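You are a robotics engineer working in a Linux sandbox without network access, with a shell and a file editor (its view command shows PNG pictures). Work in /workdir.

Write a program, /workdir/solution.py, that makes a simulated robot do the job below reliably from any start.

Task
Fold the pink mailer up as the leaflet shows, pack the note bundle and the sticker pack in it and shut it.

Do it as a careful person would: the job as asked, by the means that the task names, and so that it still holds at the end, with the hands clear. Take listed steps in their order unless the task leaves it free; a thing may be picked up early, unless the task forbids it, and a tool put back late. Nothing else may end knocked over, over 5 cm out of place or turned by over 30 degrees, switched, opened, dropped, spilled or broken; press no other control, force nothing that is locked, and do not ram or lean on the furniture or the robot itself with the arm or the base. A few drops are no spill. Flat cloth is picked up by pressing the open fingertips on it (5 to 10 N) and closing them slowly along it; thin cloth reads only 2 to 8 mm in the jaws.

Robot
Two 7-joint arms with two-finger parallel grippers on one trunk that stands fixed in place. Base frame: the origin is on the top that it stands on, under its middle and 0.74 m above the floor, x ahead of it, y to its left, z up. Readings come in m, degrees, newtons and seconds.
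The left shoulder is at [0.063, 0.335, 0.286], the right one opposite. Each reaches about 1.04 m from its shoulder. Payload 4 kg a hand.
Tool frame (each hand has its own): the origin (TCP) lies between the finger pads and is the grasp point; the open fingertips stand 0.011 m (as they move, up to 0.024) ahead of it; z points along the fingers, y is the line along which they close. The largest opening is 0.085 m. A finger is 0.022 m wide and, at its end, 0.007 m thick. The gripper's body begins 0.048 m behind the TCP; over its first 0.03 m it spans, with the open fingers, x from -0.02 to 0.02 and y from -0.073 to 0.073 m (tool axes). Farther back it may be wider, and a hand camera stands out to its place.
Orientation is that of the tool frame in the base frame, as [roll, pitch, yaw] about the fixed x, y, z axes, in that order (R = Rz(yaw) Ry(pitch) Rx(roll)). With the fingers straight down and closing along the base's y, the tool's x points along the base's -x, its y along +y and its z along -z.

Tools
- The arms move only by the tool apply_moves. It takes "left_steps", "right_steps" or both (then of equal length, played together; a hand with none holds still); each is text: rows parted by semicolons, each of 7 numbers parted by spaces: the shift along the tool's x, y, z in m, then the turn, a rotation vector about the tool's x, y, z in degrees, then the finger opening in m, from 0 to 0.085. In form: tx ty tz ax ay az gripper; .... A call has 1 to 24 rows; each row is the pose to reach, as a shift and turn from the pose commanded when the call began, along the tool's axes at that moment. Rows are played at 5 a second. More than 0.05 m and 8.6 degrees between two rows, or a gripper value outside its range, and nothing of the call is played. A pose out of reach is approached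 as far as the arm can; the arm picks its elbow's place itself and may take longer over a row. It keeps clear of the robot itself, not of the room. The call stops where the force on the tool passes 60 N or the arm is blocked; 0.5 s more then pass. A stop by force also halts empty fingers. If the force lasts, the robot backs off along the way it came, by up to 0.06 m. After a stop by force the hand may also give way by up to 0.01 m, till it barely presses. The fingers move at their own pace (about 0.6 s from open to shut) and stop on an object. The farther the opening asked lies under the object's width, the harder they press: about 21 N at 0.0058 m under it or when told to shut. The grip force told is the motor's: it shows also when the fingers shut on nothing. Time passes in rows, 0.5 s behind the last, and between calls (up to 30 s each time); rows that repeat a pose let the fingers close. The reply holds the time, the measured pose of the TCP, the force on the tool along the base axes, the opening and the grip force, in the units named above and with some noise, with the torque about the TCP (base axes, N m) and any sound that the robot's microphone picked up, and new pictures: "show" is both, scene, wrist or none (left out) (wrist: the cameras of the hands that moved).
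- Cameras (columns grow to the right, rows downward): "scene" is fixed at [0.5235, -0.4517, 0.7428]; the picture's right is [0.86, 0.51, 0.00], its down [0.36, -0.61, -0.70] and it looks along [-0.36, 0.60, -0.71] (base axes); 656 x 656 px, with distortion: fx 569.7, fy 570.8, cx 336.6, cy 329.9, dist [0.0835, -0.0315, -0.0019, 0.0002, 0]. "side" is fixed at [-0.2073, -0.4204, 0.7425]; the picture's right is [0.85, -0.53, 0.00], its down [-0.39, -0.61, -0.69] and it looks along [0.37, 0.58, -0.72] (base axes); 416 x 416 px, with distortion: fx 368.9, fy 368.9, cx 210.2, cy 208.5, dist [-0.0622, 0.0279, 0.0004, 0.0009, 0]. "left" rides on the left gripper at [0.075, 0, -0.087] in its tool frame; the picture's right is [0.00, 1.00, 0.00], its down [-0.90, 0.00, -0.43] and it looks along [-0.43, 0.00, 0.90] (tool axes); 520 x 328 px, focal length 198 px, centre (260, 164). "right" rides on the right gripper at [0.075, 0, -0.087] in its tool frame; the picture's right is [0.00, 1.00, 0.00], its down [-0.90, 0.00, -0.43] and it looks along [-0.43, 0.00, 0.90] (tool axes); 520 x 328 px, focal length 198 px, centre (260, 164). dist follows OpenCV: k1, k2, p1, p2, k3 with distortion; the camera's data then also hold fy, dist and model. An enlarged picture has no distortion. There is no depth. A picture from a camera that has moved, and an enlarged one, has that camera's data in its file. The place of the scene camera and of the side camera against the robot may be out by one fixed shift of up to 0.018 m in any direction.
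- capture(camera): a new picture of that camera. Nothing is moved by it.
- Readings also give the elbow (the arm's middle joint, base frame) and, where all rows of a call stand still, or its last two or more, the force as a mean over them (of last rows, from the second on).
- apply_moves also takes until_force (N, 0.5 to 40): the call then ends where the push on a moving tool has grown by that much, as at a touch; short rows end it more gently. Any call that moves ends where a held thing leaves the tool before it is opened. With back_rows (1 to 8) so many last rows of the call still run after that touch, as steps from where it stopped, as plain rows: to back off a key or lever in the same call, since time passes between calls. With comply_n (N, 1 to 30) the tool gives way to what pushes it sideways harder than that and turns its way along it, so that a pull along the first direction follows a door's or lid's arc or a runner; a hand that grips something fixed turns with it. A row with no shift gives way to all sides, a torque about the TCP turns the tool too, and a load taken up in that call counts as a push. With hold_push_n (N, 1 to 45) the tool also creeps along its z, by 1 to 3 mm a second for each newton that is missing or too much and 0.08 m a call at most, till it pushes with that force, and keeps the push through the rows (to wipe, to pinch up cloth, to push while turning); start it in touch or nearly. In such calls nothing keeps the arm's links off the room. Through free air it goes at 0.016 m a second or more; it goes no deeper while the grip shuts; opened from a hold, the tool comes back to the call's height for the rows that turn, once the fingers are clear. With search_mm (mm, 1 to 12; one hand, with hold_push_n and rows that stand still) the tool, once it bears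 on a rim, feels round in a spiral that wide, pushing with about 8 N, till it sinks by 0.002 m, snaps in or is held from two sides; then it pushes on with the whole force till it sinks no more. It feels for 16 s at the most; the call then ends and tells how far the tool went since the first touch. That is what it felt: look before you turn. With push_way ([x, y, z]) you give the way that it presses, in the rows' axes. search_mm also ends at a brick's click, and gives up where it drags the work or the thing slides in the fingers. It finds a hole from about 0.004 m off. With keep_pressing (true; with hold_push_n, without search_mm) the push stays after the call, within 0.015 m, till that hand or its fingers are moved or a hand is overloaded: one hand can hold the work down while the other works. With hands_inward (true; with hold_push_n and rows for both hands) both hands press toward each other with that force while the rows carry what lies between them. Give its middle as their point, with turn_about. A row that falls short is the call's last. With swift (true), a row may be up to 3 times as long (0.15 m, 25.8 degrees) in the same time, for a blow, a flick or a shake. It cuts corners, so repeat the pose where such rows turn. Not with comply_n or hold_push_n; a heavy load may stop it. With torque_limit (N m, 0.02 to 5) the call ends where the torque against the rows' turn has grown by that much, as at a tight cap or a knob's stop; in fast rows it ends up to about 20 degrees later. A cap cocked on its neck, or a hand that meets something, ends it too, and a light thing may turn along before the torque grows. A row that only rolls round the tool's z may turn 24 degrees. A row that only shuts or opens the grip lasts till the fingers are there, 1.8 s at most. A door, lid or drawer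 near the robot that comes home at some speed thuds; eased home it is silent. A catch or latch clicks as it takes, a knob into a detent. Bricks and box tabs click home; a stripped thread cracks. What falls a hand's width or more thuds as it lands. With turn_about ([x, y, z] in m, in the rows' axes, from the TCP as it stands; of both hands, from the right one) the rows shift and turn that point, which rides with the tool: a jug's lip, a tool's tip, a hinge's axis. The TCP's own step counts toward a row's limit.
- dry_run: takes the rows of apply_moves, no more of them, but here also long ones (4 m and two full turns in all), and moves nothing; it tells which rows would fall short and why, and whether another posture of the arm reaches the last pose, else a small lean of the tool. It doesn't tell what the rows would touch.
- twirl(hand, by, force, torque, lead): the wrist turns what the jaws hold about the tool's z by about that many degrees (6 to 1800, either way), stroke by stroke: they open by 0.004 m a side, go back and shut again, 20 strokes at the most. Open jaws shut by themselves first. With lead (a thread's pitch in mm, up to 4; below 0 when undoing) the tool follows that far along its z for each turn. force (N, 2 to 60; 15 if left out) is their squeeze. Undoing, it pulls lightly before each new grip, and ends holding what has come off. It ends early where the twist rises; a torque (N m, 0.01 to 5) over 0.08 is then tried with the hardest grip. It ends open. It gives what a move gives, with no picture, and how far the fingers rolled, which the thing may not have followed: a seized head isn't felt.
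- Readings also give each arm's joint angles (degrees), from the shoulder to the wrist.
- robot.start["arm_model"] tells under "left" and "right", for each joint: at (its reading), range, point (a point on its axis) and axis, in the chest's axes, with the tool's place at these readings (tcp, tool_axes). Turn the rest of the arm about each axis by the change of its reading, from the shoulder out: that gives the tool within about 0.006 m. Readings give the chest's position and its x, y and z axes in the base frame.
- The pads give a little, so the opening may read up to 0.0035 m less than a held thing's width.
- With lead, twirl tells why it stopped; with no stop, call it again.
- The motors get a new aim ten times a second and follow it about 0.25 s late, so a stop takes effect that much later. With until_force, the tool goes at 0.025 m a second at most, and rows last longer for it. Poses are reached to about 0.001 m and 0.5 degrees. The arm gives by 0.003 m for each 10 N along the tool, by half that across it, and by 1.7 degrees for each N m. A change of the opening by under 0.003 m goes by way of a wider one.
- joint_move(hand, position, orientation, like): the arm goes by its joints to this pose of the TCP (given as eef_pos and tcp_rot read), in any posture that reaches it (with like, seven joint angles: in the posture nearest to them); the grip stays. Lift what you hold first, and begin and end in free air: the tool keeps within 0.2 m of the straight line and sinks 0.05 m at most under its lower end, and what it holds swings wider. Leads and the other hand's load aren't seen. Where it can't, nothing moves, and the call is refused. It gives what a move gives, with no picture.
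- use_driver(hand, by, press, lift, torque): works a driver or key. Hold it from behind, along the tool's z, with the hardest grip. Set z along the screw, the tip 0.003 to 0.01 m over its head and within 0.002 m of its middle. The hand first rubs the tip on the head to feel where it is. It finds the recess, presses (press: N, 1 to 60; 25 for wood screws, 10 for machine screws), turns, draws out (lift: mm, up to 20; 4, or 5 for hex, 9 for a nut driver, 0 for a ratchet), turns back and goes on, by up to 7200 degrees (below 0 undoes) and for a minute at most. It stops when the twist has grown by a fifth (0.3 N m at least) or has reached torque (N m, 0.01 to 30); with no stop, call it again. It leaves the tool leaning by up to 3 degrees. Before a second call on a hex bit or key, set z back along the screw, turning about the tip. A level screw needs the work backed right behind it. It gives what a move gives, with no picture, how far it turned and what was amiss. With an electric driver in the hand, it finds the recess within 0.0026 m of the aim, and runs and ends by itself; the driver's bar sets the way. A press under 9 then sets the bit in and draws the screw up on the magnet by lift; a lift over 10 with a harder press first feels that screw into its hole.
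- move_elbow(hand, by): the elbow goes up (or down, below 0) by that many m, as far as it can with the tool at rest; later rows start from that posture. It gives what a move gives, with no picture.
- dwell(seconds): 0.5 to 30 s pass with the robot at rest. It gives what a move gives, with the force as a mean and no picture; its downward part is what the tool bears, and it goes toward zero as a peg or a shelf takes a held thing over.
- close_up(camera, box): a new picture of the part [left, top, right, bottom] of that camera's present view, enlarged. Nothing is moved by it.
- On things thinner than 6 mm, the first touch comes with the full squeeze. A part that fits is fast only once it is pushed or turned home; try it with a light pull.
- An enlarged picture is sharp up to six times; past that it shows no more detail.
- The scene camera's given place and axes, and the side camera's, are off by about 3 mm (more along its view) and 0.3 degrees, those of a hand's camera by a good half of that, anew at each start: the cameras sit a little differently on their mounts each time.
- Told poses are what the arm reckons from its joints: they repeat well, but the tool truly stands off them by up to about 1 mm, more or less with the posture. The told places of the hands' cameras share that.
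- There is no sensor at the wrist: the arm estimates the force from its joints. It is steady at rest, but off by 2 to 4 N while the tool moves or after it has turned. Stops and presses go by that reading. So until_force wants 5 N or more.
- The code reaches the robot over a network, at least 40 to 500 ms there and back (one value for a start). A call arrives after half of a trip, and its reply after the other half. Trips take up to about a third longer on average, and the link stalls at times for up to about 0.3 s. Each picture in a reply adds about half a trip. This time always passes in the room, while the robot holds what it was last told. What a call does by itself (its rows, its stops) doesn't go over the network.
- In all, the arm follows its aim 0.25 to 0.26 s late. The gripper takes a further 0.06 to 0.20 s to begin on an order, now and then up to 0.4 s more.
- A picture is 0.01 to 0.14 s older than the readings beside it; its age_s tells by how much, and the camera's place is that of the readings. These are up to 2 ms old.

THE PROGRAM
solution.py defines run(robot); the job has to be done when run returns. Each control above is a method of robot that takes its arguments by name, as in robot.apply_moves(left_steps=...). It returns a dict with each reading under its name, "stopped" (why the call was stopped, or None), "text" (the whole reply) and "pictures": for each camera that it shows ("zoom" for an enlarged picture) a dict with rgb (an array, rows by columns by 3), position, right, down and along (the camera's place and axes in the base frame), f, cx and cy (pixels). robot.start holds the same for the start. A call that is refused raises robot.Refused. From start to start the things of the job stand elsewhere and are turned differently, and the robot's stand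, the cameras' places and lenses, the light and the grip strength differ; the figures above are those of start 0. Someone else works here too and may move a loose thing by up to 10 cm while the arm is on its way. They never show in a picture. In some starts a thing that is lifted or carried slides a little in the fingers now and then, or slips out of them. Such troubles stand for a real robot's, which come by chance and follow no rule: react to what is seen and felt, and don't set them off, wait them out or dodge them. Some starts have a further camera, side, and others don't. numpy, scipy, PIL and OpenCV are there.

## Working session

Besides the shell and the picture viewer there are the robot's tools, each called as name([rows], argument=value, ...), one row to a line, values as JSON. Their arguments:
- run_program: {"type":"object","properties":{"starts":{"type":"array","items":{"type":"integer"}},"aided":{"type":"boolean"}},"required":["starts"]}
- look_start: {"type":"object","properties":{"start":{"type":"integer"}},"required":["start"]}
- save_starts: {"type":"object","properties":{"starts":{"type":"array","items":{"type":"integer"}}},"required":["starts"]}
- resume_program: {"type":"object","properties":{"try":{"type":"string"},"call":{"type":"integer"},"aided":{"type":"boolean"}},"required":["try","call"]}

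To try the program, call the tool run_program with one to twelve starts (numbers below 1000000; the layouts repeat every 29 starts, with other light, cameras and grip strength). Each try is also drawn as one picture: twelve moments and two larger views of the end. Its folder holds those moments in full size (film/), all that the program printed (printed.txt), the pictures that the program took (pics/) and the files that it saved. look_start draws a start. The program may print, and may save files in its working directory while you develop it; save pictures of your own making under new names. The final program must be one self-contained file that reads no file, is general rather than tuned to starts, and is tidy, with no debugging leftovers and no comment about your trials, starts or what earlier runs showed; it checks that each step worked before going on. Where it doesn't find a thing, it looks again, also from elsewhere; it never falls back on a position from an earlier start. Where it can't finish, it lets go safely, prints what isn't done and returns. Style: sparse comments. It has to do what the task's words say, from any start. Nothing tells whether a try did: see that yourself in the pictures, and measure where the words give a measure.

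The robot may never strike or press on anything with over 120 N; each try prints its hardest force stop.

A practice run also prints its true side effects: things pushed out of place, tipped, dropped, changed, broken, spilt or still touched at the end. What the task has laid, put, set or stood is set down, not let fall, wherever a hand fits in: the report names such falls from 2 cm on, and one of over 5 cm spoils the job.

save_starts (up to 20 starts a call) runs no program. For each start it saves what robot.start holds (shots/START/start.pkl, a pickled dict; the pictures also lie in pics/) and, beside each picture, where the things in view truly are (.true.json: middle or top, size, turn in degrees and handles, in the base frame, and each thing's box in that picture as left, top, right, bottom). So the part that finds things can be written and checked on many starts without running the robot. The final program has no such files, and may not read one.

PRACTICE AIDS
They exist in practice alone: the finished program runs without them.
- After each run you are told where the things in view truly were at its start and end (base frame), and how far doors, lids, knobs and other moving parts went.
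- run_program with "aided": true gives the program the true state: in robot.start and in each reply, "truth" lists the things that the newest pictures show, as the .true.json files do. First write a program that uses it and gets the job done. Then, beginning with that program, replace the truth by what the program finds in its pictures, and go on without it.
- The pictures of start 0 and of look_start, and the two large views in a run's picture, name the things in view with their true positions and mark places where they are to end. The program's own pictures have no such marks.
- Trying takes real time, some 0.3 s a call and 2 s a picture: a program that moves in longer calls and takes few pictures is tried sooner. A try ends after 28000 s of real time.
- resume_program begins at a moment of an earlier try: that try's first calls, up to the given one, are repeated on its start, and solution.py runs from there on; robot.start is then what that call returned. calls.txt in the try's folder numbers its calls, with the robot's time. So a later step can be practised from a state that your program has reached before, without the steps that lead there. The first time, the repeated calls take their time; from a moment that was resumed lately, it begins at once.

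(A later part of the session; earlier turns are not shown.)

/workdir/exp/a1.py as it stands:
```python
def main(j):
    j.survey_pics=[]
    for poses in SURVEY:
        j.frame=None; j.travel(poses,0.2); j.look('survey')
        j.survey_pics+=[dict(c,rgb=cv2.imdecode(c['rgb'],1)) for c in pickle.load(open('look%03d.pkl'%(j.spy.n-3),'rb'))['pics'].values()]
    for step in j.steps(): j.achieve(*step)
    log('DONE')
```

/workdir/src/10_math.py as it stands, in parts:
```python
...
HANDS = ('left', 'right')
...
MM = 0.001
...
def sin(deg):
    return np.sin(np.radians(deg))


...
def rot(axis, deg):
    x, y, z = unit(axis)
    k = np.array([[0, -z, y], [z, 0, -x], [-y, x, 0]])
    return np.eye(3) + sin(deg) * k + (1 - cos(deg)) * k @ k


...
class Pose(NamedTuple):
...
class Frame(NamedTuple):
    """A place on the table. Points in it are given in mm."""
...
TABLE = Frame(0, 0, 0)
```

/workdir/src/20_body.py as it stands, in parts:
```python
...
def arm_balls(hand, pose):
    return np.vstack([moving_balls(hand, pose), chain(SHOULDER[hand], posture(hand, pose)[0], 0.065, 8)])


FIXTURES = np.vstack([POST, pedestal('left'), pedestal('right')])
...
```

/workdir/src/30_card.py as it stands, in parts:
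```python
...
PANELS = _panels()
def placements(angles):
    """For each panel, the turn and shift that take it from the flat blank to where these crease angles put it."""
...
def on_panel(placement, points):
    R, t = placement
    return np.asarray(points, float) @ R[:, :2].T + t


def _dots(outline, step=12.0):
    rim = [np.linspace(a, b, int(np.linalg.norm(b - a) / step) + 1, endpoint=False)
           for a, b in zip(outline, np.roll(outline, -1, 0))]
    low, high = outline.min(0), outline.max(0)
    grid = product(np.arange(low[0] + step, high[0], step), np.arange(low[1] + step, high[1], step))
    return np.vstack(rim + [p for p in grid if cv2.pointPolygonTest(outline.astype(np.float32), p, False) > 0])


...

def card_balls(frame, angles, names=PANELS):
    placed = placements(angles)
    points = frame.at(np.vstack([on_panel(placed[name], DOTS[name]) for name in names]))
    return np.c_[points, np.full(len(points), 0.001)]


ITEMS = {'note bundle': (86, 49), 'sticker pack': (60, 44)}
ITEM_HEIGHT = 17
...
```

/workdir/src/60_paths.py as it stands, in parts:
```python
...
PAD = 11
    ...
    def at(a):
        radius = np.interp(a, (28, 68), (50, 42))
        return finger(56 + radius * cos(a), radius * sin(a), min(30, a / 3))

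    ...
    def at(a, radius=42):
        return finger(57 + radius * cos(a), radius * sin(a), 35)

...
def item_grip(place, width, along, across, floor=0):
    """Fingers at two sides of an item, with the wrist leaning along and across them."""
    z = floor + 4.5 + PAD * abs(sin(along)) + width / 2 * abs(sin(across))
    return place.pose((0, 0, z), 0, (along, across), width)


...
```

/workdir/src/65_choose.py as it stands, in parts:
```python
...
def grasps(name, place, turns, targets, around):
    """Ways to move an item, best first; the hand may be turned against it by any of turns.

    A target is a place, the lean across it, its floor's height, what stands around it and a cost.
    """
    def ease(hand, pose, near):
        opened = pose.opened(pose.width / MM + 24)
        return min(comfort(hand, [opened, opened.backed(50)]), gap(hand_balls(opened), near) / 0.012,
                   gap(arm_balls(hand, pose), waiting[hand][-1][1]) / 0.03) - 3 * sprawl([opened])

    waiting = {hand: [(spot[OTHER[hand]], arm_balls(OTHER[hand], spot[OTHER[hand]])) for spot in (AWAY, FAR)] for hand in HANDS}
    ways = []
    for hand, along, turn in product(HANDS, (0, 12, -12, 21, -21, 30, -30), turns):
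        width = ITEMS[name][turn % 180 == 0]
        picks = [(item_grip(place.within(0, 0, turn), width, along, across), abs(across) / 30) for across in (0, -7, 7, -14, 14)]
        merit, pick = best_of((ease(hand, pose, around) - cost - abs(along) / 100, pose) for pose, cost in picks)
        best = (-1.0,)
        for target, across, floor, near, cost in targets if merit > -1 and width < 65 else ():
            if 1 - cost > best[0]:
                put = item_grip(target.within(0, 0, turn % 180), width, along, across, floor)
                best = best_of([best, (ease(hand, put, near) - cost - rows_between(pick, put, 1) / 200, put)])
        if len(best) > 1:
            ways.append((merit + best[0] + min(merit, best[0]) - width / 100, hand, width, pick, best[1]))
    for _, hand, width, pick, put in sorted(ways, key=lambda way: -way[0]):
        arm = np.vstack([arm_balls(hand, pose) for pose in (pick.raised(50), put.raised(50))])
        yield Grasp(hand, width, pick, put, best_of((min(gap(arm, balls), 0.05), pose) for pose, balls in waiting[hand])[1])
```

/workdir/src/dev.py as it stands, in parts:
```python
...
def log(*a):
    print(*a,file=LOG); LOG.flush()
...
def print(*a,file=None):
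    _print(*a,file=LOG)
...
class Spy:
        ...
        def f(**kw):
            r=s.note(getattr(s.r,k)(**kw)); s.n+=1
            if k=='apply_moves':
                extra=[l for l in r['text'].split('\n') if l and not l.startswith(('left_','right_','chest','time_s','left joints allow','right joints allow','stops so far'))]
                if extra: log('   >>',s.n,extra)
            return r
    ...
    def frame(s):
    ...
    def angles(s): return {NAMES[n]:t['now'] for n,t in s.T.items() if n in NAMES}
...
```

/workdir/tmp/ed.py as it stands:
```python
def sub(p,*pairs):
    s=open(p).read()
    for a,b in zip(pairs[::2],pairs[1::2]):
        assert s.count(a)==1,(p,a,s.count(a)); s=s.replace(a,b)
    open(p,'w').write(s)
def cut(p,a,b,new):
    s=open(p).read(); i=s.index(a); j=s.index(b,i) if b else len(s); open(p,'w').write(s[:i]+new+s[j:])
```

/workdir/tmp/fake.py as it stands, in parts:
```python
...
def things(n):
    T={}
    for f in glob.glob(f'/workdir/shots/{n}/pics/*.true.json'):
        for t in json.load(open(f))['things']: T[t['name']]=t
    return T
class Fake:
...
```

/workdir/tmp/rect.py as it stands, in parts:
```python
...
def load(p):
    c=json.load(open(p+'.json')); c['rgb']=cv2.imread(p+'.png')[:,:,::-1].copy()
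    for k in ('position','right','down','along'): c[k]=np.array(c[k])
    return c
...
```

View /workdir/tmp/m.png

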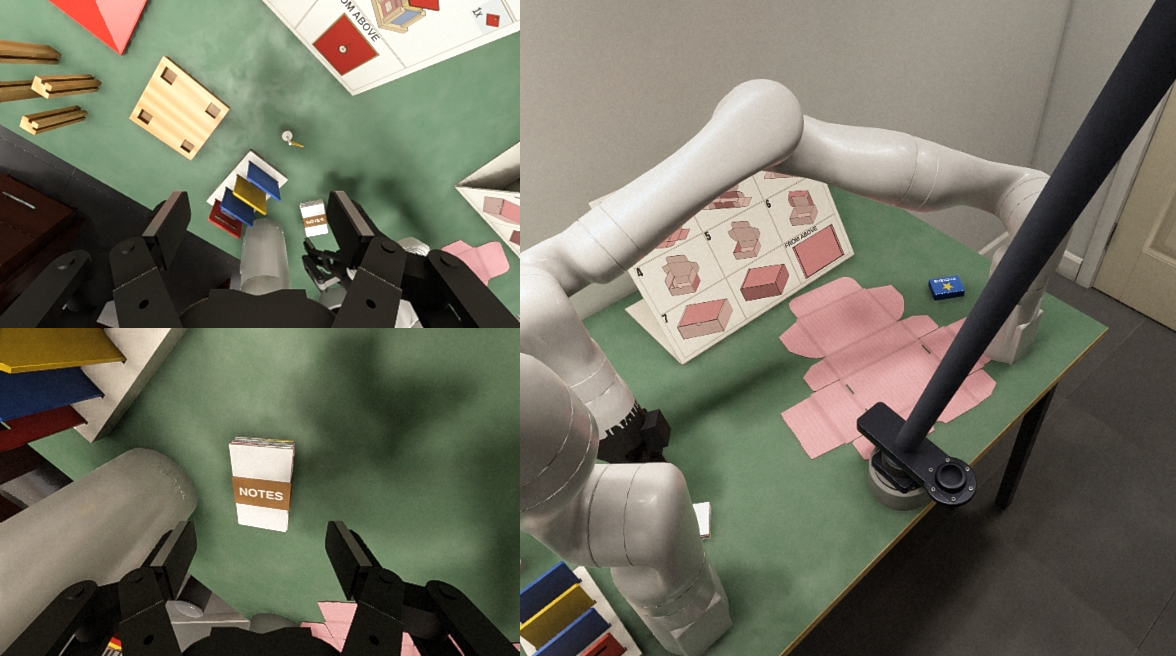

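```bash
cd /workdir && python3 - <<'EOF'
exec(open('tmp/ed.py').read())
sub('src/65_choose.py',"abs(across) / 30) for across in (0, -7, 7, -14, 14)]","abs(across) / 25) for across in (0, -5, 5, -9, 9)]")
sub('src/60_paths.py',"z = floor + 4.5 + PAD * abs(sin(along)) + width / 2 * abs(sin(across))","z = floor + 3 + PAD * abs(sin(along)) + max(1.5, width / 2 * abs(sin(across)))")
EOF
./mk.sh exp/a1.py; cat tmp/t2.py; cat tmp/fake.py | head -60; ls -d runs/*/look*.pkl | wc -l; ls shots/3 shots/3/pics
```

```text
exec(open('/workdir/tmp/fake.py').read())
EDGE={n:(x,y,y-0.89) for n,(x,y) in {0:(.35,.5),1:(.34,.39),2:(.35,.5),4:(.40,.48),5:(.35,.48),6:(.39,.48),7:(.35,.48),9:(.35,.5),10:(.40,.44),12:(.34,.39),14:(.35,.48),15:(.35,.48),17:(.34,.39),18:(.35,.49),19:(.35,.49),20:(.39,.49),21:(.35,.49),22:(.34,.39),23:(.39,.49),24:(.32,.39),25:(.34,.39),26:(.35,.5),27:(.30,.39),28:(.34,.39),3:(.41,.38),8:(.41,.53),11:(.41,.39),13:(.41,.38),16:(.41,.38)}.items()}
class J(Job):
    def check(*a,**k): pass
    def look(s): pass
    def is_bare(s,name,spot):
        l,w=ITEMS[name]; p=spot.at([(a*(l/2+15),b*(w/2+35),0) for a in(1,-1) for b in (1,-1)])
        xe,y1,y0=EDGE[n]; return (p[:,0]<xe).all() and (p[:,1]<y1).all() and (p[:,1]>y0).all()
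    def side_is_locked(s,side): return s.angle(('outer',side))>80
    def pin(s,*a):
        try: super().pin(*a)
        except Trouble as e:
            if 'holding' not in str(e): raise
    def achieve(s,what,done,act):
        if done(): return
        act(); s.inspect(); s.o.append(s.r.report(''.join(w[0] for w in what.split() if w!='the')))
        if not done(): s.o.append('NOT DONE')
def mi(s,name,g,c):
    s.o.append('[%s%d %s %.1f %.1f %s]'%(name[0],g.width,g.hand[0],comfort(g.hand,[g.pick.opened(73)]),comfort(g.hand,[g.put]),np.round(g.put.tip[:2]*100).astype(int))); global WID; WID=g.width*MM; Job.move_item(s,name,g,c); WID=0.002
J.move_item=mi; WID=0.002
om=Arms.measured
Arms.measured=lambda s,h: om(s,h)._replace(width=max(WID,om(s,h).width))
for n in map(int,sys.argv[1:]) if sys.argv[1:] else range(29):
    r=Fake(n); j=J(r); j.r=r; T=things(n); F=lambda t:Frame(*t['centre'][:2],t['yaw']); j.frame=F(T['pink mailer']); j.rev=j.frame.yaw<0; j.items={k:F(T[k]) for k in ITEMS}; j.o=[]; t0=time.time()
    j.inspect(); r.reset()
    try:
        for what,done,act in j.steps():
            if not sys.argv[1:] and what.split()[0] in ('fold','lock','lower','tuck'):
                j.frame=WORK_SPOT; j.angles={k:90 for k in PANELS if k not in LID}; j.angles.update(back=87,lid=-21,flap=16); continue
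            j.achieve(what,done,act)
    except (Trouble,Stuck) as e: j.o.append('!!!! '+what+': '+str(e))
    print(n,*[x for x in j.o if sys.argv[1:] or x[0] in '[!N'],'%.1fs'%(time.time()-t0))
# kinematic stand-in for the robot, to check planning code offline
import glob,os,sys,pickle,json,time
os.chdir('/workdir/tmp')
for f in sorted(glob.glob('/workdir/src/[0-8]*.py')): exec(compile(open(f).read(),f,'exec'))
def things(n):
    T={}
    for f in glob.glob(f'/workdir/shots/{n}/pics/*.true.json'):
        for t in json.load(open(f))['things']: T[t['name']]=t
    return T
class Fake:
    class Refused(Exception): pass
    def __init__(s,n):
        s.start=pickle.load(open(f'/workdir/shots/{n}/start.pkl','rb')); s.t=0; s.pose=Arms(s).aim; s.reset()
    def reset(s): s.m=dict(margin=99,j7=0,fix=1,hands=1,sprawl=0,low=1)
    def apply_moves(s,**kw):
        rows={}
        for h in HANDS:
            if h+'_steps' in kw:
                p,R,_=s.pose[h]; A=np.array([[float(v) for v in r.split()] for r in kw[h+'_steps'].split(';')]); assert len(A)<=24
                rows[h]=[Pose(p+R@a[:3],R@Rotation.from_rotvec(a[3:6],degrees=True).as_matrix(),a[6]) for a in A]
        for i in range(len(A)):
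            for h in rows:
                assert rows_between(s.pose[h],rows[h][i],0.048)<1.04
                s.pose[h]=q=rows[h][i]; _,r,m=posture(h,q); M=s.m
                M['margin']=min(M['margin'],m); M['fix']=min(M['fix'],gap(hand_balls(q),FIXTURES)); M['sprawl']=max(M['sprawl'],sprawl([q]))
                if s.t>8: M['j7']=max(M['j7'],abs(r))
            s.m['hands']=min(s.m['hands'],gap(arm_balls('left',s.pose['left']),arm_balls('right',s.pose['right'])))
        s.t+=len(A)*0.2+0.7
        r=dict(stopped=None,text='',time_s=s.t)
        for h in HANDS:
            q=s.pose[h]; r.update({h+'_eef_pos':q.p,h+'_tcp_rot':Rotation.from_matrix(q.R).as_euler('xyz',degrees=True),h+'_width':q.width,h+'_wrist_force':[0,0,0],h+'_joint angles':[0]*6+[posture(h,q)[1]]})
        s.last=r; return r
    def dwell(s,seconds): return s.last
    def report(s,tag):
        M=s.m; o='%s t%.0f m%.0f j%.0f f%.0f h%.0f s%.0f |'%(tag,s.t,M['margin'],M['j7'],M['fix']*1e3,M['hands']*1e3,M['sprawl']*1e3); s.reset(); return o
def det(h,path):
    o=[]
    for p in path:
        e,r,m=posture(h,p); w=p.p-WRIST*p.R[:,2]; fore=unit(w-e); o.append((np.degrees(np.arccos(fore@unit(e-SHOULDER[h]))),np.degrees(np.arccos(fore@p.R[:,2])),abs(r),gap(hand_balls(p),FIXTURES)*1e3))
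    o=np.array(o); return 'bend<%.0f flex %.0f..%.0f roll<%.0f room %.0f'%(o[:,0].max(),o[:,1].min(),o[:,1].max(),o[:,2].max(),o[:,3].min())
397
shots/3:
pics
start.pkl

shots/3/pics:
000_left.json
000_left.png
000_left.true.json
000_right.json
000_right.png
000_right.true.json
000_scene.json
000_scene.png
000_scene.true.json
000_side.json
000_side.png
000_side.true.json
```

```bash
cd /workdir && python3 tmp/t2.py 2>&1 | grep -E '!!!|NOT| -[0-9]\.[0-9] |Error' | cut -c1-220; python3 - <<'EOF'
import pickle,cv2,glob,numpy as np
fs=sorted(glob.glob('runs/056_start56/look*.pkl'))
R=[pickle.load(open(f,'rb')) for f in fs]
print([(i,r['tag'].replace('/achieve','').replace('arrive','A').replace('inspect','I')) for i,r in enumerate(R)])
sel=[r for r in R if r['tag'].startswith(('insp','survey'))]
ims=[np.vstack([cv2.resize(cv2.imdecode(r['pics'][c]['rgb'],1)[:,:,::-1],(390,246),interpolation=cv2.INTER_AREA) for c in ('left','right')]) for r in sel]
ims=[ims[i] for i in (0,1,3,5,6,7,9,10,12,13)]
cv2.imwrite('tmp/m.png',np.vstack([np.hstack(ims[:5]),np.hstack(ims[5:10])]))
print({k:v for k,v in R[0]['pics']['scene'].items() if k!='rgb'}); print({k:v for k,v in R[0]['pics']['left'].items() if k!='rgb'})
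EOF
```

```text
13 [n49 r -0.3 1.0 [ 32 -36]] [n49 l 1.0 1.0 [22 -3]] [s44 l 1.0 1.0 [22  3]] 4.7s
22 [s60 r 1.0 0.9 [ 16 -26]] [n49 l 1.0 1.0 [22  3]] [s44 l -0.3 1.0 [22 -3]] 7.9s
[(0, 'survey'), (1, 'survey'), (2, 'A/move_item/clear_away'), (3, 'I'), (4, 'A/pin/raise_front_wall'), (5, 'I'), (6, 'A/carry_blank'), (7, 'I'), (8, 'A/pin/raise_back_wall'), (9, 'I'), (10, 'A/carry_blank'), (11, 'I'), (12, 'A/pin/fold_ears'), (13, 'I'), (14, 'A/pin/fold_ears'), (15, 'I'), (16, 'A/pin/roll_side'), (17, 'roll_side'), (18, 'I'), (19, 'A/pin/roll_side'), (20, 'roll_side'), (21, 'I'), (22, 'A/move_item/pack'), (23, 'I'), (24, 'A/move_item/pack'), (25, 'I'), (26, 'A/lower_lid'), (27, 'I'), (28, 'A/pin/tuck_flap'), (29, 'tuck_flap'), (30, 'I')]
{'position': array([ 0.7296, -0.9492,  0.7656]), 'right': array([0.8821, 0.471 , 0.    ]), 'down': array([ 0.2596, -0.4862, -0.8344]), 'along': array([-0.393 ,  0.7361, -0.5511]), 'f': 885.3, 'cx': 336.6, 'cy': 329.9, 'fy': 886.9, 'dist': array([ 0.0835, -0.0315, -0.0019,  0.0002,  0.    ]), 'model': 'radial', 'age_s': 0.075}
{'position': array([0.3845, 0.2034, 0.3977]), 'right': array([ 0.1763, -0.9844,  0.0046]), 'down': array([-0.8895, -0.1573,  0.4291]), 'along': array([-0.4216, -0.0799, -0.9033]), 'f': 197.8, 'cx': 260.0, 'cy': 164.0, 'age_s': 0.036}
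```

View /workdir/tmp/m.png

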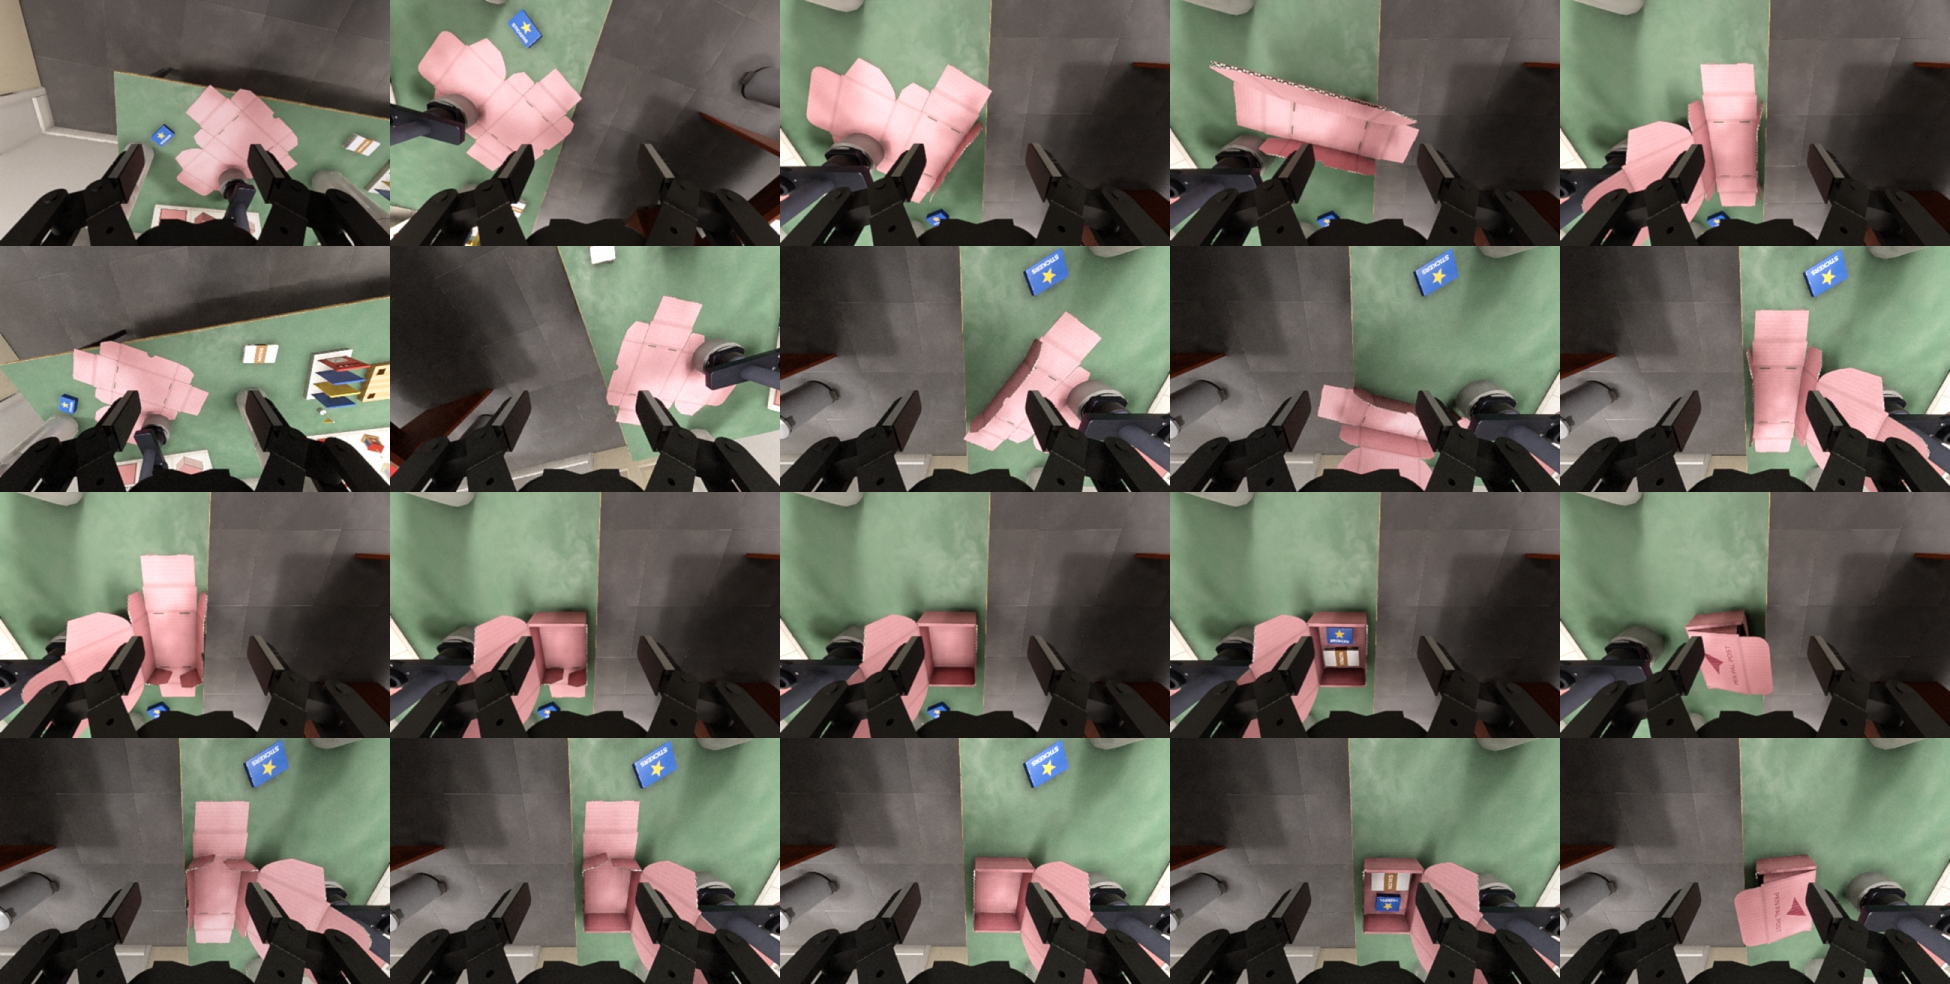

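```bash
cd /workdir && cat > tmp/vd.py <<'EOF'
# dataset helpers for offline vision
exec(open('/workdir/tmp/fake.py').read())
np.set_printoptions(precision=2,suppress=True,linewidth=200)
def rec(f):
    r=pickle.load(open(f,'rb'))
    for c in r['pics'].values(): c['rgb']=cv2.imdecode(c['rgb'],1)
    r['hands']={h:Pose(*v) for h,v in r['hands'].items()}; return r
def recs(run): return [rec(f) for f in sorted(glob.glob(f'/workdir/runs/{run}/look*.pkl'))]
RUNS=sorted({f.split('/')[-2] for f in glob.glob('/workdir/runs/*/look001.pkl')})
def shot(n):
    r=Fake(n); T=things(n); F=lambda t:(*t['centre'][:2],t['yaw'])
    return dict(pics={k:v for k,v in r.start['pictures'].items() if k!='side'},hands=r.pose,tframe=F(T['pink mailer']),tangles={},titems={k:F(T[k]) for k in ITEMS if k in T})
def short(k): return k if isinstance(k,str) else ''.join(w[0] for w in k[0].split())+'-+'[k[1]>0]
EOF
cat > tmp/v0.py <<'EOF'
exec(open('/workdir/tmp/vd.py').read())
print(RUNS)
S={}
for r in [shot(n) for n in range(29)]+[rec(f) for run in RUNS for f in sorted(glob.glob(f'/workdir/runs/{run}/look*.pkl'))[:3]]:
    pts={'card':Frame(*r['tframe']).at([(x,y,1.6) for x in (-170,-110,-50,0,50,110,170) for y in (-30,30)]),'table':Frame(*r['tframe']).at([(x,y,0) for x in (-180,180) for y in (-80,80,120)])}
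    I=r['titems']
    if 'note bundle' in I: f=Frame(*I['note bundle']); pts['white']=f.at([(x,y,17) for x in (-28,28) for y in (-10,10)]); pts['band']=f.at([(x,y,17) for x in (-7,7) for y in (-15,15)])
    if 'sticker pack' in I: f=Frame(*I['sticker pack']); pts['blue']=f.at([(x,y,17) for x in (-20,20) for y in (-10,0)])
    for cam,c in r['pics'].items():
        for k,P in pts.items():
            d=P-c['position']; z=d@c['along']; u=(c['f']*(d@c['right'])/z+c['cx']).astype(int); v=(c['f']*(d@c['down'])/z+c['cy']).astype(int); H,W=c['rgb'].shape[:2]
            ok=(u>=0)&(u<W)&(v>=0)&(v<(H if cam=='scene' else 190))&(z>0)
            if ok.sum()>=3: S.setdefault(k,[]).append(np.median(c['rgb'][v[ok],u[ok]],0))
for k,A in S.items():
    A=np.array(A)+8; q=(3,10,25,50,75,90,97)
    print(k,len(A),'u',np.percentile(np.log(A[:,0]/A[:,1]),q),'v',np.percentile(np.log(A[:,2]/A[:,1]),q),'max',np.percentile(A.max(1)-8,q).astype(int))
EOF
python3 tmp/v0.py
```

```text
['038_start30', '038_start32', '038_start57', '043_start30', '043_start42', '043_start51', '043_start58', '047_start42', '047_start51', '047_start58', '050_start30', '050_start51', '050_start58', '056_start32', '056_start42', '056_start56', '056_start57']
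card 165 u [0.1  0.11 0.19 0.25 0.29 0.32 0.34] v [-0.03 -0.02 -0.02  0.    0.01  0.02  0.04] max [190 203 214 228 246 253 254]
table 132 u [-0.27 -0.26 -0.22 -0.2  -0.17 -0.13 -0.11] v [-0.28 -0.27 -0.25 -0.22 -0.19 -0.17 -0.15] max [ 94 104 112 127 157 179 193]
white 116 u [-0.02 -0.01 -0.    0.    0.02  0.04  0.06] v [-0.09 -0.06 -0.03 -0.01 -0.    0.    0.01] max [158 196 224 243 254 255 255]
band 121 u [0.01 0.05 0.13 0.17 0.23 0.26 0.32] v [-0.51 -0.43 -0.36 -0.28 -0.17 -0.14 -0.08] max [ 94 124 182 203 221 240 253]
blue 128 u [-0.63 -0.58 -0.47 -0.39 -0.22 -0.06  0.05] v [-0.1   0.05  0.28  0.37  0.51  0.56  0.62] max [ 24  60 103 172 214 230 254]
```

```bash
cd /workdir && cat shots/*/pics/000_scene.json | grep -o '"model": "[a-z_]*"' | sort | uniq -c; grep -L model shots/*/pics/000_scene.json | wc -l; grep -l model shots/*/pics/000_left.json | wc -l
cat > src/50_sight.py <<'EOF'
# ---------------------------------------------------------------- seeing

CELL = 3
GRID = np.stack(np.meshgrid(np.arange(-150, 510, CELL), np.arange(-600, 600, CELL), [0], indexing='ij'), -1)[:, :, 0] * MM
MOUNT_DOUBT = {'left': (1.7, 0.17), 'right': (1.7, 0.17), 'scene': (10, 0.35)}
RANGES = {'lid': (-50, 110), 'flap': (-15, 120), 'outer': (0, 95), 'rim': (0, 95), 'inner': (0, 125)}


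class View:
    """A picture sorted into colours, with the parts that the robot hides marked."""

    def __init__(self, camera, picture, body, mount):
        self.camera = camera
        self.focal = np.array([picture['f'], picture.get('fy', picture['f'])])
        self.centre = np.array([picture['cx'], picture['cy']]) - 0.5
        self.position = np.array(picture['position'])
        self.axes = np.array([picture[axis] for axis in ('right', 'down', 'along')]).T
        self.position, self.axes = self.remounted(mount)
        rgb = picture['rgb'].astype(np.float32)
        if picture.get('dist') is not None:
            rgb = cv2.undistort(rgb, np.vstack([np.c_[np.diag(self.focal), self.centre], Z]), np.array(picture['dist']))
        r, g, b = cv2.split(cv2.GaussianBlur(rgb, (0, 0), 0.6) + 8)
        red, blue = np.log(r / g), np.log(b / g)
        self.clear = ~self._behind(body) & (r + g + b > 100)
        green = (red < -0.07) & (blue < -0.06)
        pink = (red > 0.15 - 0.13 * np.clip((r - 150) / 90, 0, 1)) & (blue > -0.1) & (r > 70)
        self.colours = {
            'green': green, 'pink': pink, 'ground': green | pink, 'ochre': (red > 0) & (blue < -0.13),
            'white': (np.abs(red) < 0.1) & (np.abs(blue) < 0.13) & (g > 130) & ~green, 'blue': (blue > 0.1) & (red < -0.03),
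            'card': 1.4 * pink - 0.6 * green - 0.4}
        self.contrast = {'pink': r - g, 'blue': b - np.maximum(r, g), 'white': np.minimum(r, g) - 2 * np.abs(r - g)}

    def _behind(self, balls):
        height, width = self.shape = tuple(np.round(self.size).astype(int))
        raise NotImplementedError
EOF
cat > src/50_sight.py <<'EOF'
# ---------------------------------------------------------------- seeing

CELL = 3
GRID = np.stack(np.meshgrid(np.arange(-150, 510, CELL), np.arange(-600, 600, CELL), [0], indexing='ij'), -1)[:, :, 0] * MM
MOUNT_DOUBT = {'left': (1.7, 0.17), 'right': (1.7, 0.17), 'scene': (10, 0.35)}


def sample(image, pixels):
    pixels = pixels.astype(np.float32)
    return cv2.remap(image.astype(np.float32), pixels.reshape(len(pixels), -1, 2), None, cv2.INTER_LINEAR).reshape(pixels.shape[:-1])


class View:
    """A picture sorted into colours, with the parts that the robot hides left out."""

    def __init__(self, camera, picture, body, mount):
        self.camera = camera
        self.shape = picture['rgb'].shape[:2]
        self.focal = np.array([picture['f'], picture.get('fy', picture['f'])])
        self.centre = np.array([picture['cx'], picture['cy']]) - 0.5
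        self.position = np.array(picture['position'])
        self.axes = np.array([picture[axis] for axis in ('right', 'down', 'along')]).T
        self.position, self.axes = self.remounted(mount)
        rgb = picture['rgb'].astype(np.float32)
        if picture.get('dist') is not None:
            rgb = cv2.undistort(rgb, np.vstack([np.c_[np.diag(self.focal), self.centre], Z]), np.array(picture['dist']))
        r, g, b = cv2.split(cv2.GaussianBlur(rgb, (0, 0), 0.6) + 8)
        red, blue = np.log(r / g), np.log(b / g)
        green = (red < -0.07) & (blue < -0.06)
        pink = (red > np.interp(r, (150, 245), (0.15, 0.02))) & (blue > -0.1) & (r > 70)
        self.clear = ~self._behind(body) & (r + g + b > 100)
        self.colours = {
            'green': green, 'pink': pink, 'ground': green | pink, 'card': 1.4 * pink - 0.6 * green - 0.4,
            'white': (np.abs(red) < 0.1) & (np.abs(blue) < 0.13) & (g > 130) & ~green,
            'blue': (blue > 0.1) & (red < -0.03), 'ochre': (red > 0) & (blue < -0.13)}
        self.contrast = {'pink': r - g, 'blue': b - np.maximum(r, g), 'white': np.minimum(r, g) - 2 * np.abs(r - g)}

    def remounted(self, mount):
        return self.position + self.axes @ mount[:3] * MM, self.axes @ cv2.Rodrigues(np.radians(mount[3:]))[0]

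    def _behind(self, balls):
        height, width = self.shape
        pixels = np.stack(np.meshgrid(np.arange(1.5, width, 4), np.arange(1.5, height, 4)), -1)
        rays = np.dstack([(pixels - self.centre) / self.focal, np.ones(pixels.shape[:2])])
        to = (balls[:, :3] - self.position) @ self.axes
        squared = (to ** 2).sum(1) - (balls[:, 3] + 0.002) ** 2
        hit = rays @ to[squared > 0].T > np.sqrt(squared[squared > 0]) * np.linalg.norm(rays, axis=2, keepdims=True)
        return cv2.resize(hit.any(2).astype(np.float32), (width, height)) > 0.1

    def project(self, points, mount=np.zeros(6)):
        """The points' pixels, and how many pixels a mm spans there (0 behind the camera)."""
        position, axes = self.remounted(mount)
        local = (points - position) @ axes
        depth = np.maximum(local[..., 2:], 0.015)
        return local[..., :2] / depth * self.focal + self.centre, (self.focal[0] * MM / depth * (depth > 0.015))[..., 0]

    def silhouette(self, faces):
        mask = np.zeros(self.shape, np.uint8)
        pixels, scale = self.project(np.vstack(faces))
        cuts = np.cumsum([len(face) for face in faces[:-1]])
        for corners, ahead in zip(np.split(np.round(pixels * 8).astype(np.int32), cuts), np.split(scale > 0, cuts)):
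            if ahead.sum() > 2:
                cv2.fillPoly(mask, [corners[ahead]], 1, shift=3)
        return mask

    def edges(self, faces, colour, reach):
        """For the points on the faces' outline: their numbers, normals, and where within reach (mm) the colour ends."""
        pixels, scale = self.project(np.vstack(faces))
        ahead, behind = (self.project(np.vstack([np.roll(face, step, 0) for face in faces]))[0] for step in (1, -1))
        normals = (ahead - behind)[:, ::-1] * (1, -1)
        normals /= np.linalg.norm(normals, axis=1, keepdims=True) + 1e-9
        mask = self.silhouette(faces)
        way = sample(mask, pixels - 2.5 * normals) - sample(mask, pixels + 2.5 * normals)
        normals *= np.sign(way)[:, None]
        along = np.linspace(-1, 1, 41)
        line = pixels[:, None] + normals[:, None] * ((1.5 + reach * scale)[:, None] * along)[..., None]

        def at(image, shift):
            return sample(image, line + shift * normals[:, None])

        drop = at(self.contrast[colour], -1) - at(self.contrast[colour], 1)
        ends = np.min([at(self.colours[colour], -2.5), at(self.clear & ~self.colours[colour], 2.5), at(self.clear, 5)], 0) > 0.5
        peak = (drop >= np.roll(drop, 1, 1)) & (drop >= np.roll(drop, -1, 1)) & (np.abs(along) < 1) & (drop > 10)
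        merit = ends * peak * drop * (1 - 0.6 * along ** 2)
        found = np.flatnonzero((np.abs(way) > 0.8) & (scale > 0) & (merit.max(1) > 0))
        return found, normals[found], line[found, merit[found].argmax(1)]


def fit(views, faces_of, guess, doubt, colour, mount_doubt=0.3):
    """Move a model's outline onto a colour's edges; gives its values and by how much each camera seems to be off."""
    size = len(guess)
    start = np.r_[guess, np.zeros(6 * len(MOUNT_DOUBT))]
    doubt = np.r_[doubt, mount_doubt * np.repeat(list(MOUNT_DOUBT.values()), 3)]

    def unpack(x):
        values = start + x * doubt
        return values[:size], dict(zip(MOUNT_DOUBT, values[size:].reshape(-1, 6)))

    def errors(x):
        values, mounts = unpack(x)
        points, result = np.vstack(faces_of(values)), []
        for view, (found, normals, targets) in zip(views, edges):
            pixels, scale = view.project(points[found], mounts[view.camera])
            result.append(((pixels - targets) * normals).sum(1) / np.hypot(0.6, scale))
        return np.concatenate(result)

    x = np.zeros(len(start))
    for reach in (14, 10, 7, 4, 3, 2):
        edges = [view.edges(faces_of(unpack(x)[0]), colour, reach) for view in views]
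        error = errors(x)
        slopes = np.array([errors(x + 0.002 * step) - error for step in np.eye(len(x))]).T / 0.002
        change = np.zeros(len(x))
        for _ in range(4):
            weighted = slopes.T / (reach ** 2 / 4 + (error + slopes @ change) ** 2)
            change = -np.linalg.solve(weighted @ slopes + np.eye(len(x)), weighted @ error + x)
        x += change
    return unpack(x)


def from_above(views, colour, height):
    """How much of a colour the views show over each cell of the table at this height (mm), and where they show anything."""
    total, weight = np.zeros((2, *GRID.shape[:2]))
    for view in views:
        pixels, scale = view.project(GRID + Z * height * MM)
        total += scale ** 2 * sample(view.colours[colour] * view.clear, pixels)
        weight += scale ** 2 * sample(view.clear, pixels)
    return (total / (weight + 0.005)).astype(np.float32), weight > 0.02


def cells(points):
    index = np.round((points[:, :2] - GRID[0, 0, :2]) / (CELL * MM)).astype(int)
    return tuple(np.clip(index, 0, np.array(GRID.shape[:2]) - 1).T)


def scan(views, pattern, yaws):
    """The place where a pattern, a list of colours with their points, fits best, and how well (up to 1)."""
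    layers = [[(from_above(views, colour, points[levels == level, 2].mean())[0], points[levels == level], len(points))
               for level in np.unique(levels)] for colour, points in pattern for levels in [points[:, 2] // 12]]

    def agreement(image, points, count):
        offsets = np.round(points @ rot(Z, yaw).T / CELL).astype(int)[:, :2]
        half = np.abs(offsets).max(0)
        kernel = np.zeros(2 * half + 1, np.float32)
        np.add.at(kernel, tuple((offsets + half).T), 1 / count)
        return cv2.filter2D(image, -1, kernel, borderType=cv2.BORDER_CONSTANT)

    places = []
    for yaw in yaws:
        parts = [sum(agreement(*layer) for layer in part) for part in layers]
        merit = (np.mean(parts, 0) + np.min(parts, 0)) / 2
        places.append((merit.max(), Frame(*GRID[np.unravel_index(merit.argmax(), merit.shape)][:2], yaw)))
    return max(places)


def patch(x0, x1, y0, y1):
    return np.array(list(product(np.linspace(x0, x1, 7), np.linspace(y0, y1, 7), [ITEM_HEIGHT])))


def item_pattern(name):
    x, y = np.array(ITEMS[name]) / 2
    around = ('ground', np.vstack([patch(-x, x, s * (y + 5), s * (y + 12)) for s in (1, -1)]
                                  + [patch(s * (x + 5), s * (x + 12), -y, y) for s in (1, -1)]))
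    if name == 'note bundle':
        return [*(('white', patch(s * 17, s * 40, -21, 21)) for s in (1, -1)), ('ochre', patch(-9, 9, -21, 21)), around]
    return [*(('blue', patch(s * 12, s * 28, -20, 20)) for s in (1, -1)), around]


def find_item(views, name):
    pattern = item_pattern(name)
    merit, place = scan(views, pattern, range(0, 180, 10))
    return merit, Frame(*fit(views, lambda values: item_faces(name, Frame(*values)), place, (5, 5, 8) * np.array([MM, MM, 1]),
                             pattern[0][0])[0])


def overlap(views, frame, angles):
    """The share of the pink in the views that this mailer explains, less what else it would cover."""
    faces = card_faces(frame, angles)
    gains = [(cv2.mean(view.gain, mask)[0] * cv2.countNonZero(mask)) for view in views for mask in [view.silhouette(faces)]]
    return sum(gains)


def fit_mailer(views, frame, angles, doubts, mount_doubt=0.3):
    def unpack(values):
        return Frame(*values[:3]), {**angles, **dict(zip(doubts, values[3:]))}

    values, mounts = fit(views, lambda values: card_faces(*unpack(values)), [*frame, *(angles.get(name, 0) for name in doubts)],
                         [0.02, 0.02, 8, *doubts.values()], 'pink', mount_doubt)
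    return (*unpack(values), mounts)


EOF
python3 - <<'EOF'
exec(open('/workdir/tmp/ed.py').read())
cut('/workdir/src/30_card.py','def _dots(','def card_balls','''def beads(corners, step):
    """Points along the sides of a polygon."""
    return np.vstack([np.linspace(a, b, int(np.linalg.norm(b - a) / step) + 1, endpoint=False)
                      for a, b in zip(corners, np.roll(corners, -1, 0))])


def _dots(outline, step=12.0):
    low, high = outline.min(0), outline.max(0)
    grid = product(np.arange(low[0] + step, high[0], step), np.arange(low[1] + step, high[1], step))
    return np.vstack([beads(outline, step)] + [p for p in grid if cv2.pointPolygonTest(outline.astype(np.float32), p, False) > 0])


DOTS = {name: _dots(panel.outline) for name, panel in PANELS.items()}
BEADS = {name: beads(panel.outline, 5) for name, panel in PANELS.items()}


def card_faces(frame, angles):
    turn, shift = rot(Z, frame.yaw).T * MM, frame.at((0, 0, 0))
    return [on_panel(placement, BEADS[name]) @ turn + shift for name, placement in placements(angles).items()]


''')
open('/workdir/src/30_card.py','a').write('''def item_faces(name, place):
    low = np.array([(1, 1, 0), (-1, 1, 0), (-1, -1, 0), (1, -1, 0)]) * (*ITEMS[name], 0) / 2
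    top = low + Z * ITEM_HEIGHT
    return [place.at(beads(np.array(face), 4)) for face in [top] + [(low[i - 1], low[i], top[i], top[i - 1]) for i in range(4)]]


''')
EOF
cat > tmp/v1.py <<'EOF'
exec(open('/workdir/tmp/vd.py').read())
def views_of(r,mounts=None):
    body=np.vstack([FIXTURES]+[arm_balls(h,r['hands'][h]) for h in HANDS])
    return [View(c,p,body,(mounts or {}).get(c,np.zeros(6))) for c,p in r['pics'].items()]
def err(f,t,sym=360):
    t=Frame(*t); return np.r_[t.local((f.x,f.y,0))[:2],(f.yaw-t.yaw+sym/2)%sym-sym/2]
if __name__=='__main__':
  for run in RUNS:
    R=[rec(f) for f in sorted(glob.glob(f'/workdir/runs/{run}/look*.pkl'))[:2]]; t0=time.time()
    V=views_of(R[0])+views_of(R[1]); t1=time.time()
    m,f=scan(V,[('card',card_balls(TABLE,{})[:,:3]/MM)],range(-180,180,5)); t2=time.time()
    g,_,M=fit_mailer(V,f,{},{},1); t3=time.time()
    I=[find_item(V,k) for k in ITEMS]
    print(run,'%.2f'%m,err(f,R[1]['tframe']).round(),err(g,R[1]['tframe']),*['%.2f %s'%(q[0],err(q[1],R[1]['titems'][k],180).round(1)) for q,k in zip(I,ITEMS)],np.diff([t0,t1,t2,t3,time.time()]).round(1),M['left'].round(1),M['scene'].round(1)[:3])
EOF
python3 tmp/v1.py
```

```text
     29 "model": "radial"
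0
0
038_start30 0.79 [11.  4. -2.] [-1.97 -1.39 -0.05] 0.84 [ 0.9 -2.2  0.3] 0.80 [-1.7 -1.1 -0.4] [0.2 0.3 0.3 0.9] [-1.1  1.4  5.3  0.2  0.  -0.1] [ 0.   2.7 -1.7]
038_start32 0.87 [ 1. -1.  1.] [-0.58  1.34 -0.2 ] 0.86 [ 0.6 -0.4 -0.4] 0.66 [0.  0.  0.1] [0.1 0.3 0.3 0.9] [ 0.3  2.8  0.9  0.2 -0.1 -0.1] [-0.3  8.6 17.3]
038_start57 0.74 [ 2. -1.  1.] [ 0.43 -2.42 -0.2 ] 0.84 [-0.3  1.8  0.1] 0.85 [-1.5 -0.9  0.9] [0.1 0.3 0.3 0.9] [ 3.8  1.9  3.8  0.2 -0.2 -0. ] [ 0.6 -0.2 19.5]
043_start30 0.79 [11.  4. -2.] [-1.97 -1.3  -0.04] 0.84 [ 0.8 -2.3  0.1] 0.80 [-1.8 -1.1 -0.1] [0.1 0.3 0.3 0.9] [-1.1  1.4  5.3  0.2  0.1 -0.1] [ 1.9  1.3 -4.8]
043_start42 0.84 [3. 2. 1.] [ 0.11  1.76 -0.19] 0.89 [1.2 1.9 0.1] 0.79 [-2.  -1.5 -0.1] [0.1 0.4 0.3 0.9] [1.4 3.  1.8 0.2 0.  0. ] [0.4 6.1 6.2]
043_start51 0.78 [-8.  1.  1.] [-0.41 -1.36  0.  ] 0.82 [-1.1  2.1  0.2] 0.79 [-1.9 -0.4 -0.7] [0.1 0.3 0.3 0.8] [-0.2  1.4  0.3  0.1  0.2 -0.2] [ 1.9 -0.5  5.6]
043_start58 0.79 [-3.  2. -0.] [-2.01 -0.79  0.07] 0.83 [-0.5 -1.1 -0.2] 0.80 [ 2.   0.7 -1.1] [0.1 0.3 0.3 0.8] [-1.3  0.7  5.7  0.1  0.1 -0.1] [6.  5.3 4.5]
047_start42 0.84 [3. 2. 1.] [ 0.14  1.71 -0.19] 0.89 [ 1.2  1.8 -0. ] 0.79 [-2.1 -1.6 -0.2] [0.1 0.3 0.3 0.8] [1.6 2.9 1.8 0.2 0.  0. ] [0.1 5.4 4.8]
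047_start51 0.78 [-8.  1.  1.] [-0.59 -1.61 -0.07] 0.82 [-0.9  2.   0.2] 0.80 [-2.  -0.3 -0.7] [0.1 0.3 0.3 0.8] [-0.2  0.6  0.5  0.   0.2 -0.2] [1.2 1.5 6.4]
047_start58 0.79 [-3.  2. -0.] [-2.01 -0.79  0.07] 0.83 [-0.5 -1.1 -0.2] 0.80 [ 2.   0.7 -1.1] [0.1 0.3 0.2 0.8] [-1.3  0.7  5.7  0.1  0.1 -0.1] [6.  5.3 4.5]
050_start30 0.79 [11.  4. -2.] [-1.74 -1.6  -0.02] 0.84 [ 1.1 -1.9  0.1] 0.81 [-1.7 -1.  -0. ] [0.1 0.3 0.2 0.8] [-1.3  1.4  5.5  0.2  0.1 -0.1] [ 0.3  3.  -2.4]
050_start51 0.79 [-8.  1.  1.] [-0.5  -1.59  0.01] 0.82 [-0.9  2.   0. ] 0.80 [-1.8 -0.4 -0.7] [0.1 0.3 0.3 0.8] [ 0.1  1.   0.5  0.1  0.2 -0.2] [ 1.8 -0.3  5.3]
050_start58 0.79 [-3.  2. -0.] [-2.03 -0.82  0.07] 0.83 [-0.5 -1.1 -0.4] 0.80 [ 2.1  0.8 -1.2] [0.1 0.3 0.3 0.8] [-1.4  0.5  5.6  0.1  0.1 -0.1] [6.8 3.9 5.4]
056_start32 0.87 [ 1. -1.  1.] [-0.47  1.36 -0.18] 0.86 [ 0.5 -0.3 -0.4] 0.66 [ 0.2  0.  -0. ] [0.1 0.4 0.3 0.8] [ 0.2  2.9  1.2  0.2 -0.1 -0. ] [-1.1  7.9 17.5]
056_start42 0.84 [3. 2. 1.] [ 0.12  1.69 -0.19] 0.89 [1.2 1.9 0.1] 0.79 [-2.  -1.5 -0.2] [0.1 0.3 0.3 0.8] [1.5 3.  1.8 0.2 0.  0. ] [0.6 6.1 5.3]
056_start56 0.78 [-0. -2.  1.] [ 2.26 -3.28  0.23] 0.75 [ 1.3  1.6 -0.2] 0.80 [-1.9  1.   1.5] [0.1 0.3 0.3 0.8] [-1.   2.2  4.7  0.3  0.  -0.2] [ -5.6   3.5 -18.1]
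056_start57 0.74 [ 2. -1.  1.] [ 0.32 -2.44 -0.17] 0.84 [-0.2  1.9 -0.1] 0.85 [-1.5 -0.7  0.7] [0.1 0.3 0.2 0.8] [ 3.7  1.8  3.9  0.1 -0.2 -0. ] [ 0.6 -0.5 19.9]
```

```bash
cd /workdir && cat >> tmp/vd.py <<'EOF'
def views_of(r,mounts=None):
    body=np.vstack([FIXTURES]+[arm_balls(h,r['hands'][h]) for h in HANDS])
    return [View(c,p,body,(mounts or {}).get(c,np.zeros(6))) for c,p in r['pics'].items()]
def err(f,t,sym=360):
    t=Frame(*t); return np.r_[t.local((f.x,f.y,0))[:2],(f.yaw-t.yaw+sym/2)%sym-sym/2]
def draw(r,v,faces,size=640,colour='pink',reach=3):
    p=r['pics'][v.camera]; im=p['rgb']
    if 'dist' in p: im=cv2.undistort(im,np.vstack([np.c_[np.diag(v.focal),v.centre],Z]),np.array(p['dist']))
    im=im[:,:,::-1].copy(); im[~v.clear]=im[~v.clear]*0.7+np.array([60,20,0])
    px,sc=v.project(np.vstack(faces)); q=px[sc>0].clip(0,v.shape[::-1]); c=(q.min(0)+q.max(0))/2; k=size/((q.max(0)-q.min(0)).max()+30)
    out=cv2.warpAffine(im,np.c_[np.eye(2)*k,size/2-k*c],(size,size),flags=cv2.INTER_CUBIC)
    f,n,t=v.edges(faces,colour,reach); T=lambda a:tuple(np.round((a-c)*k+size/2).astype(int).tolist())
    for a in px[sc>0]: cv2.circle(out,T(a),1,(255,0,0),-1)
    for a in t: cv2.circle(out,T(a),1,(0,255,255),-1)
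    return out
EOF
cat > tmp/v2.py <<'EOF'
exec(open('/workdir/tmp/vd.py').read())
R=recs('056_start56')
o=[]
for r,i in ((R[0],0),(R[1],0),(R[3],1)):
    o.append(draw(r,views_of(r)[i],card_faces(Frame(*r['tframe']),{}),reach=6))
cv2.imwrite('m.png',np.hstack(o))
EOF
python3 tmp/v2.py
```

```text
(no output)
```

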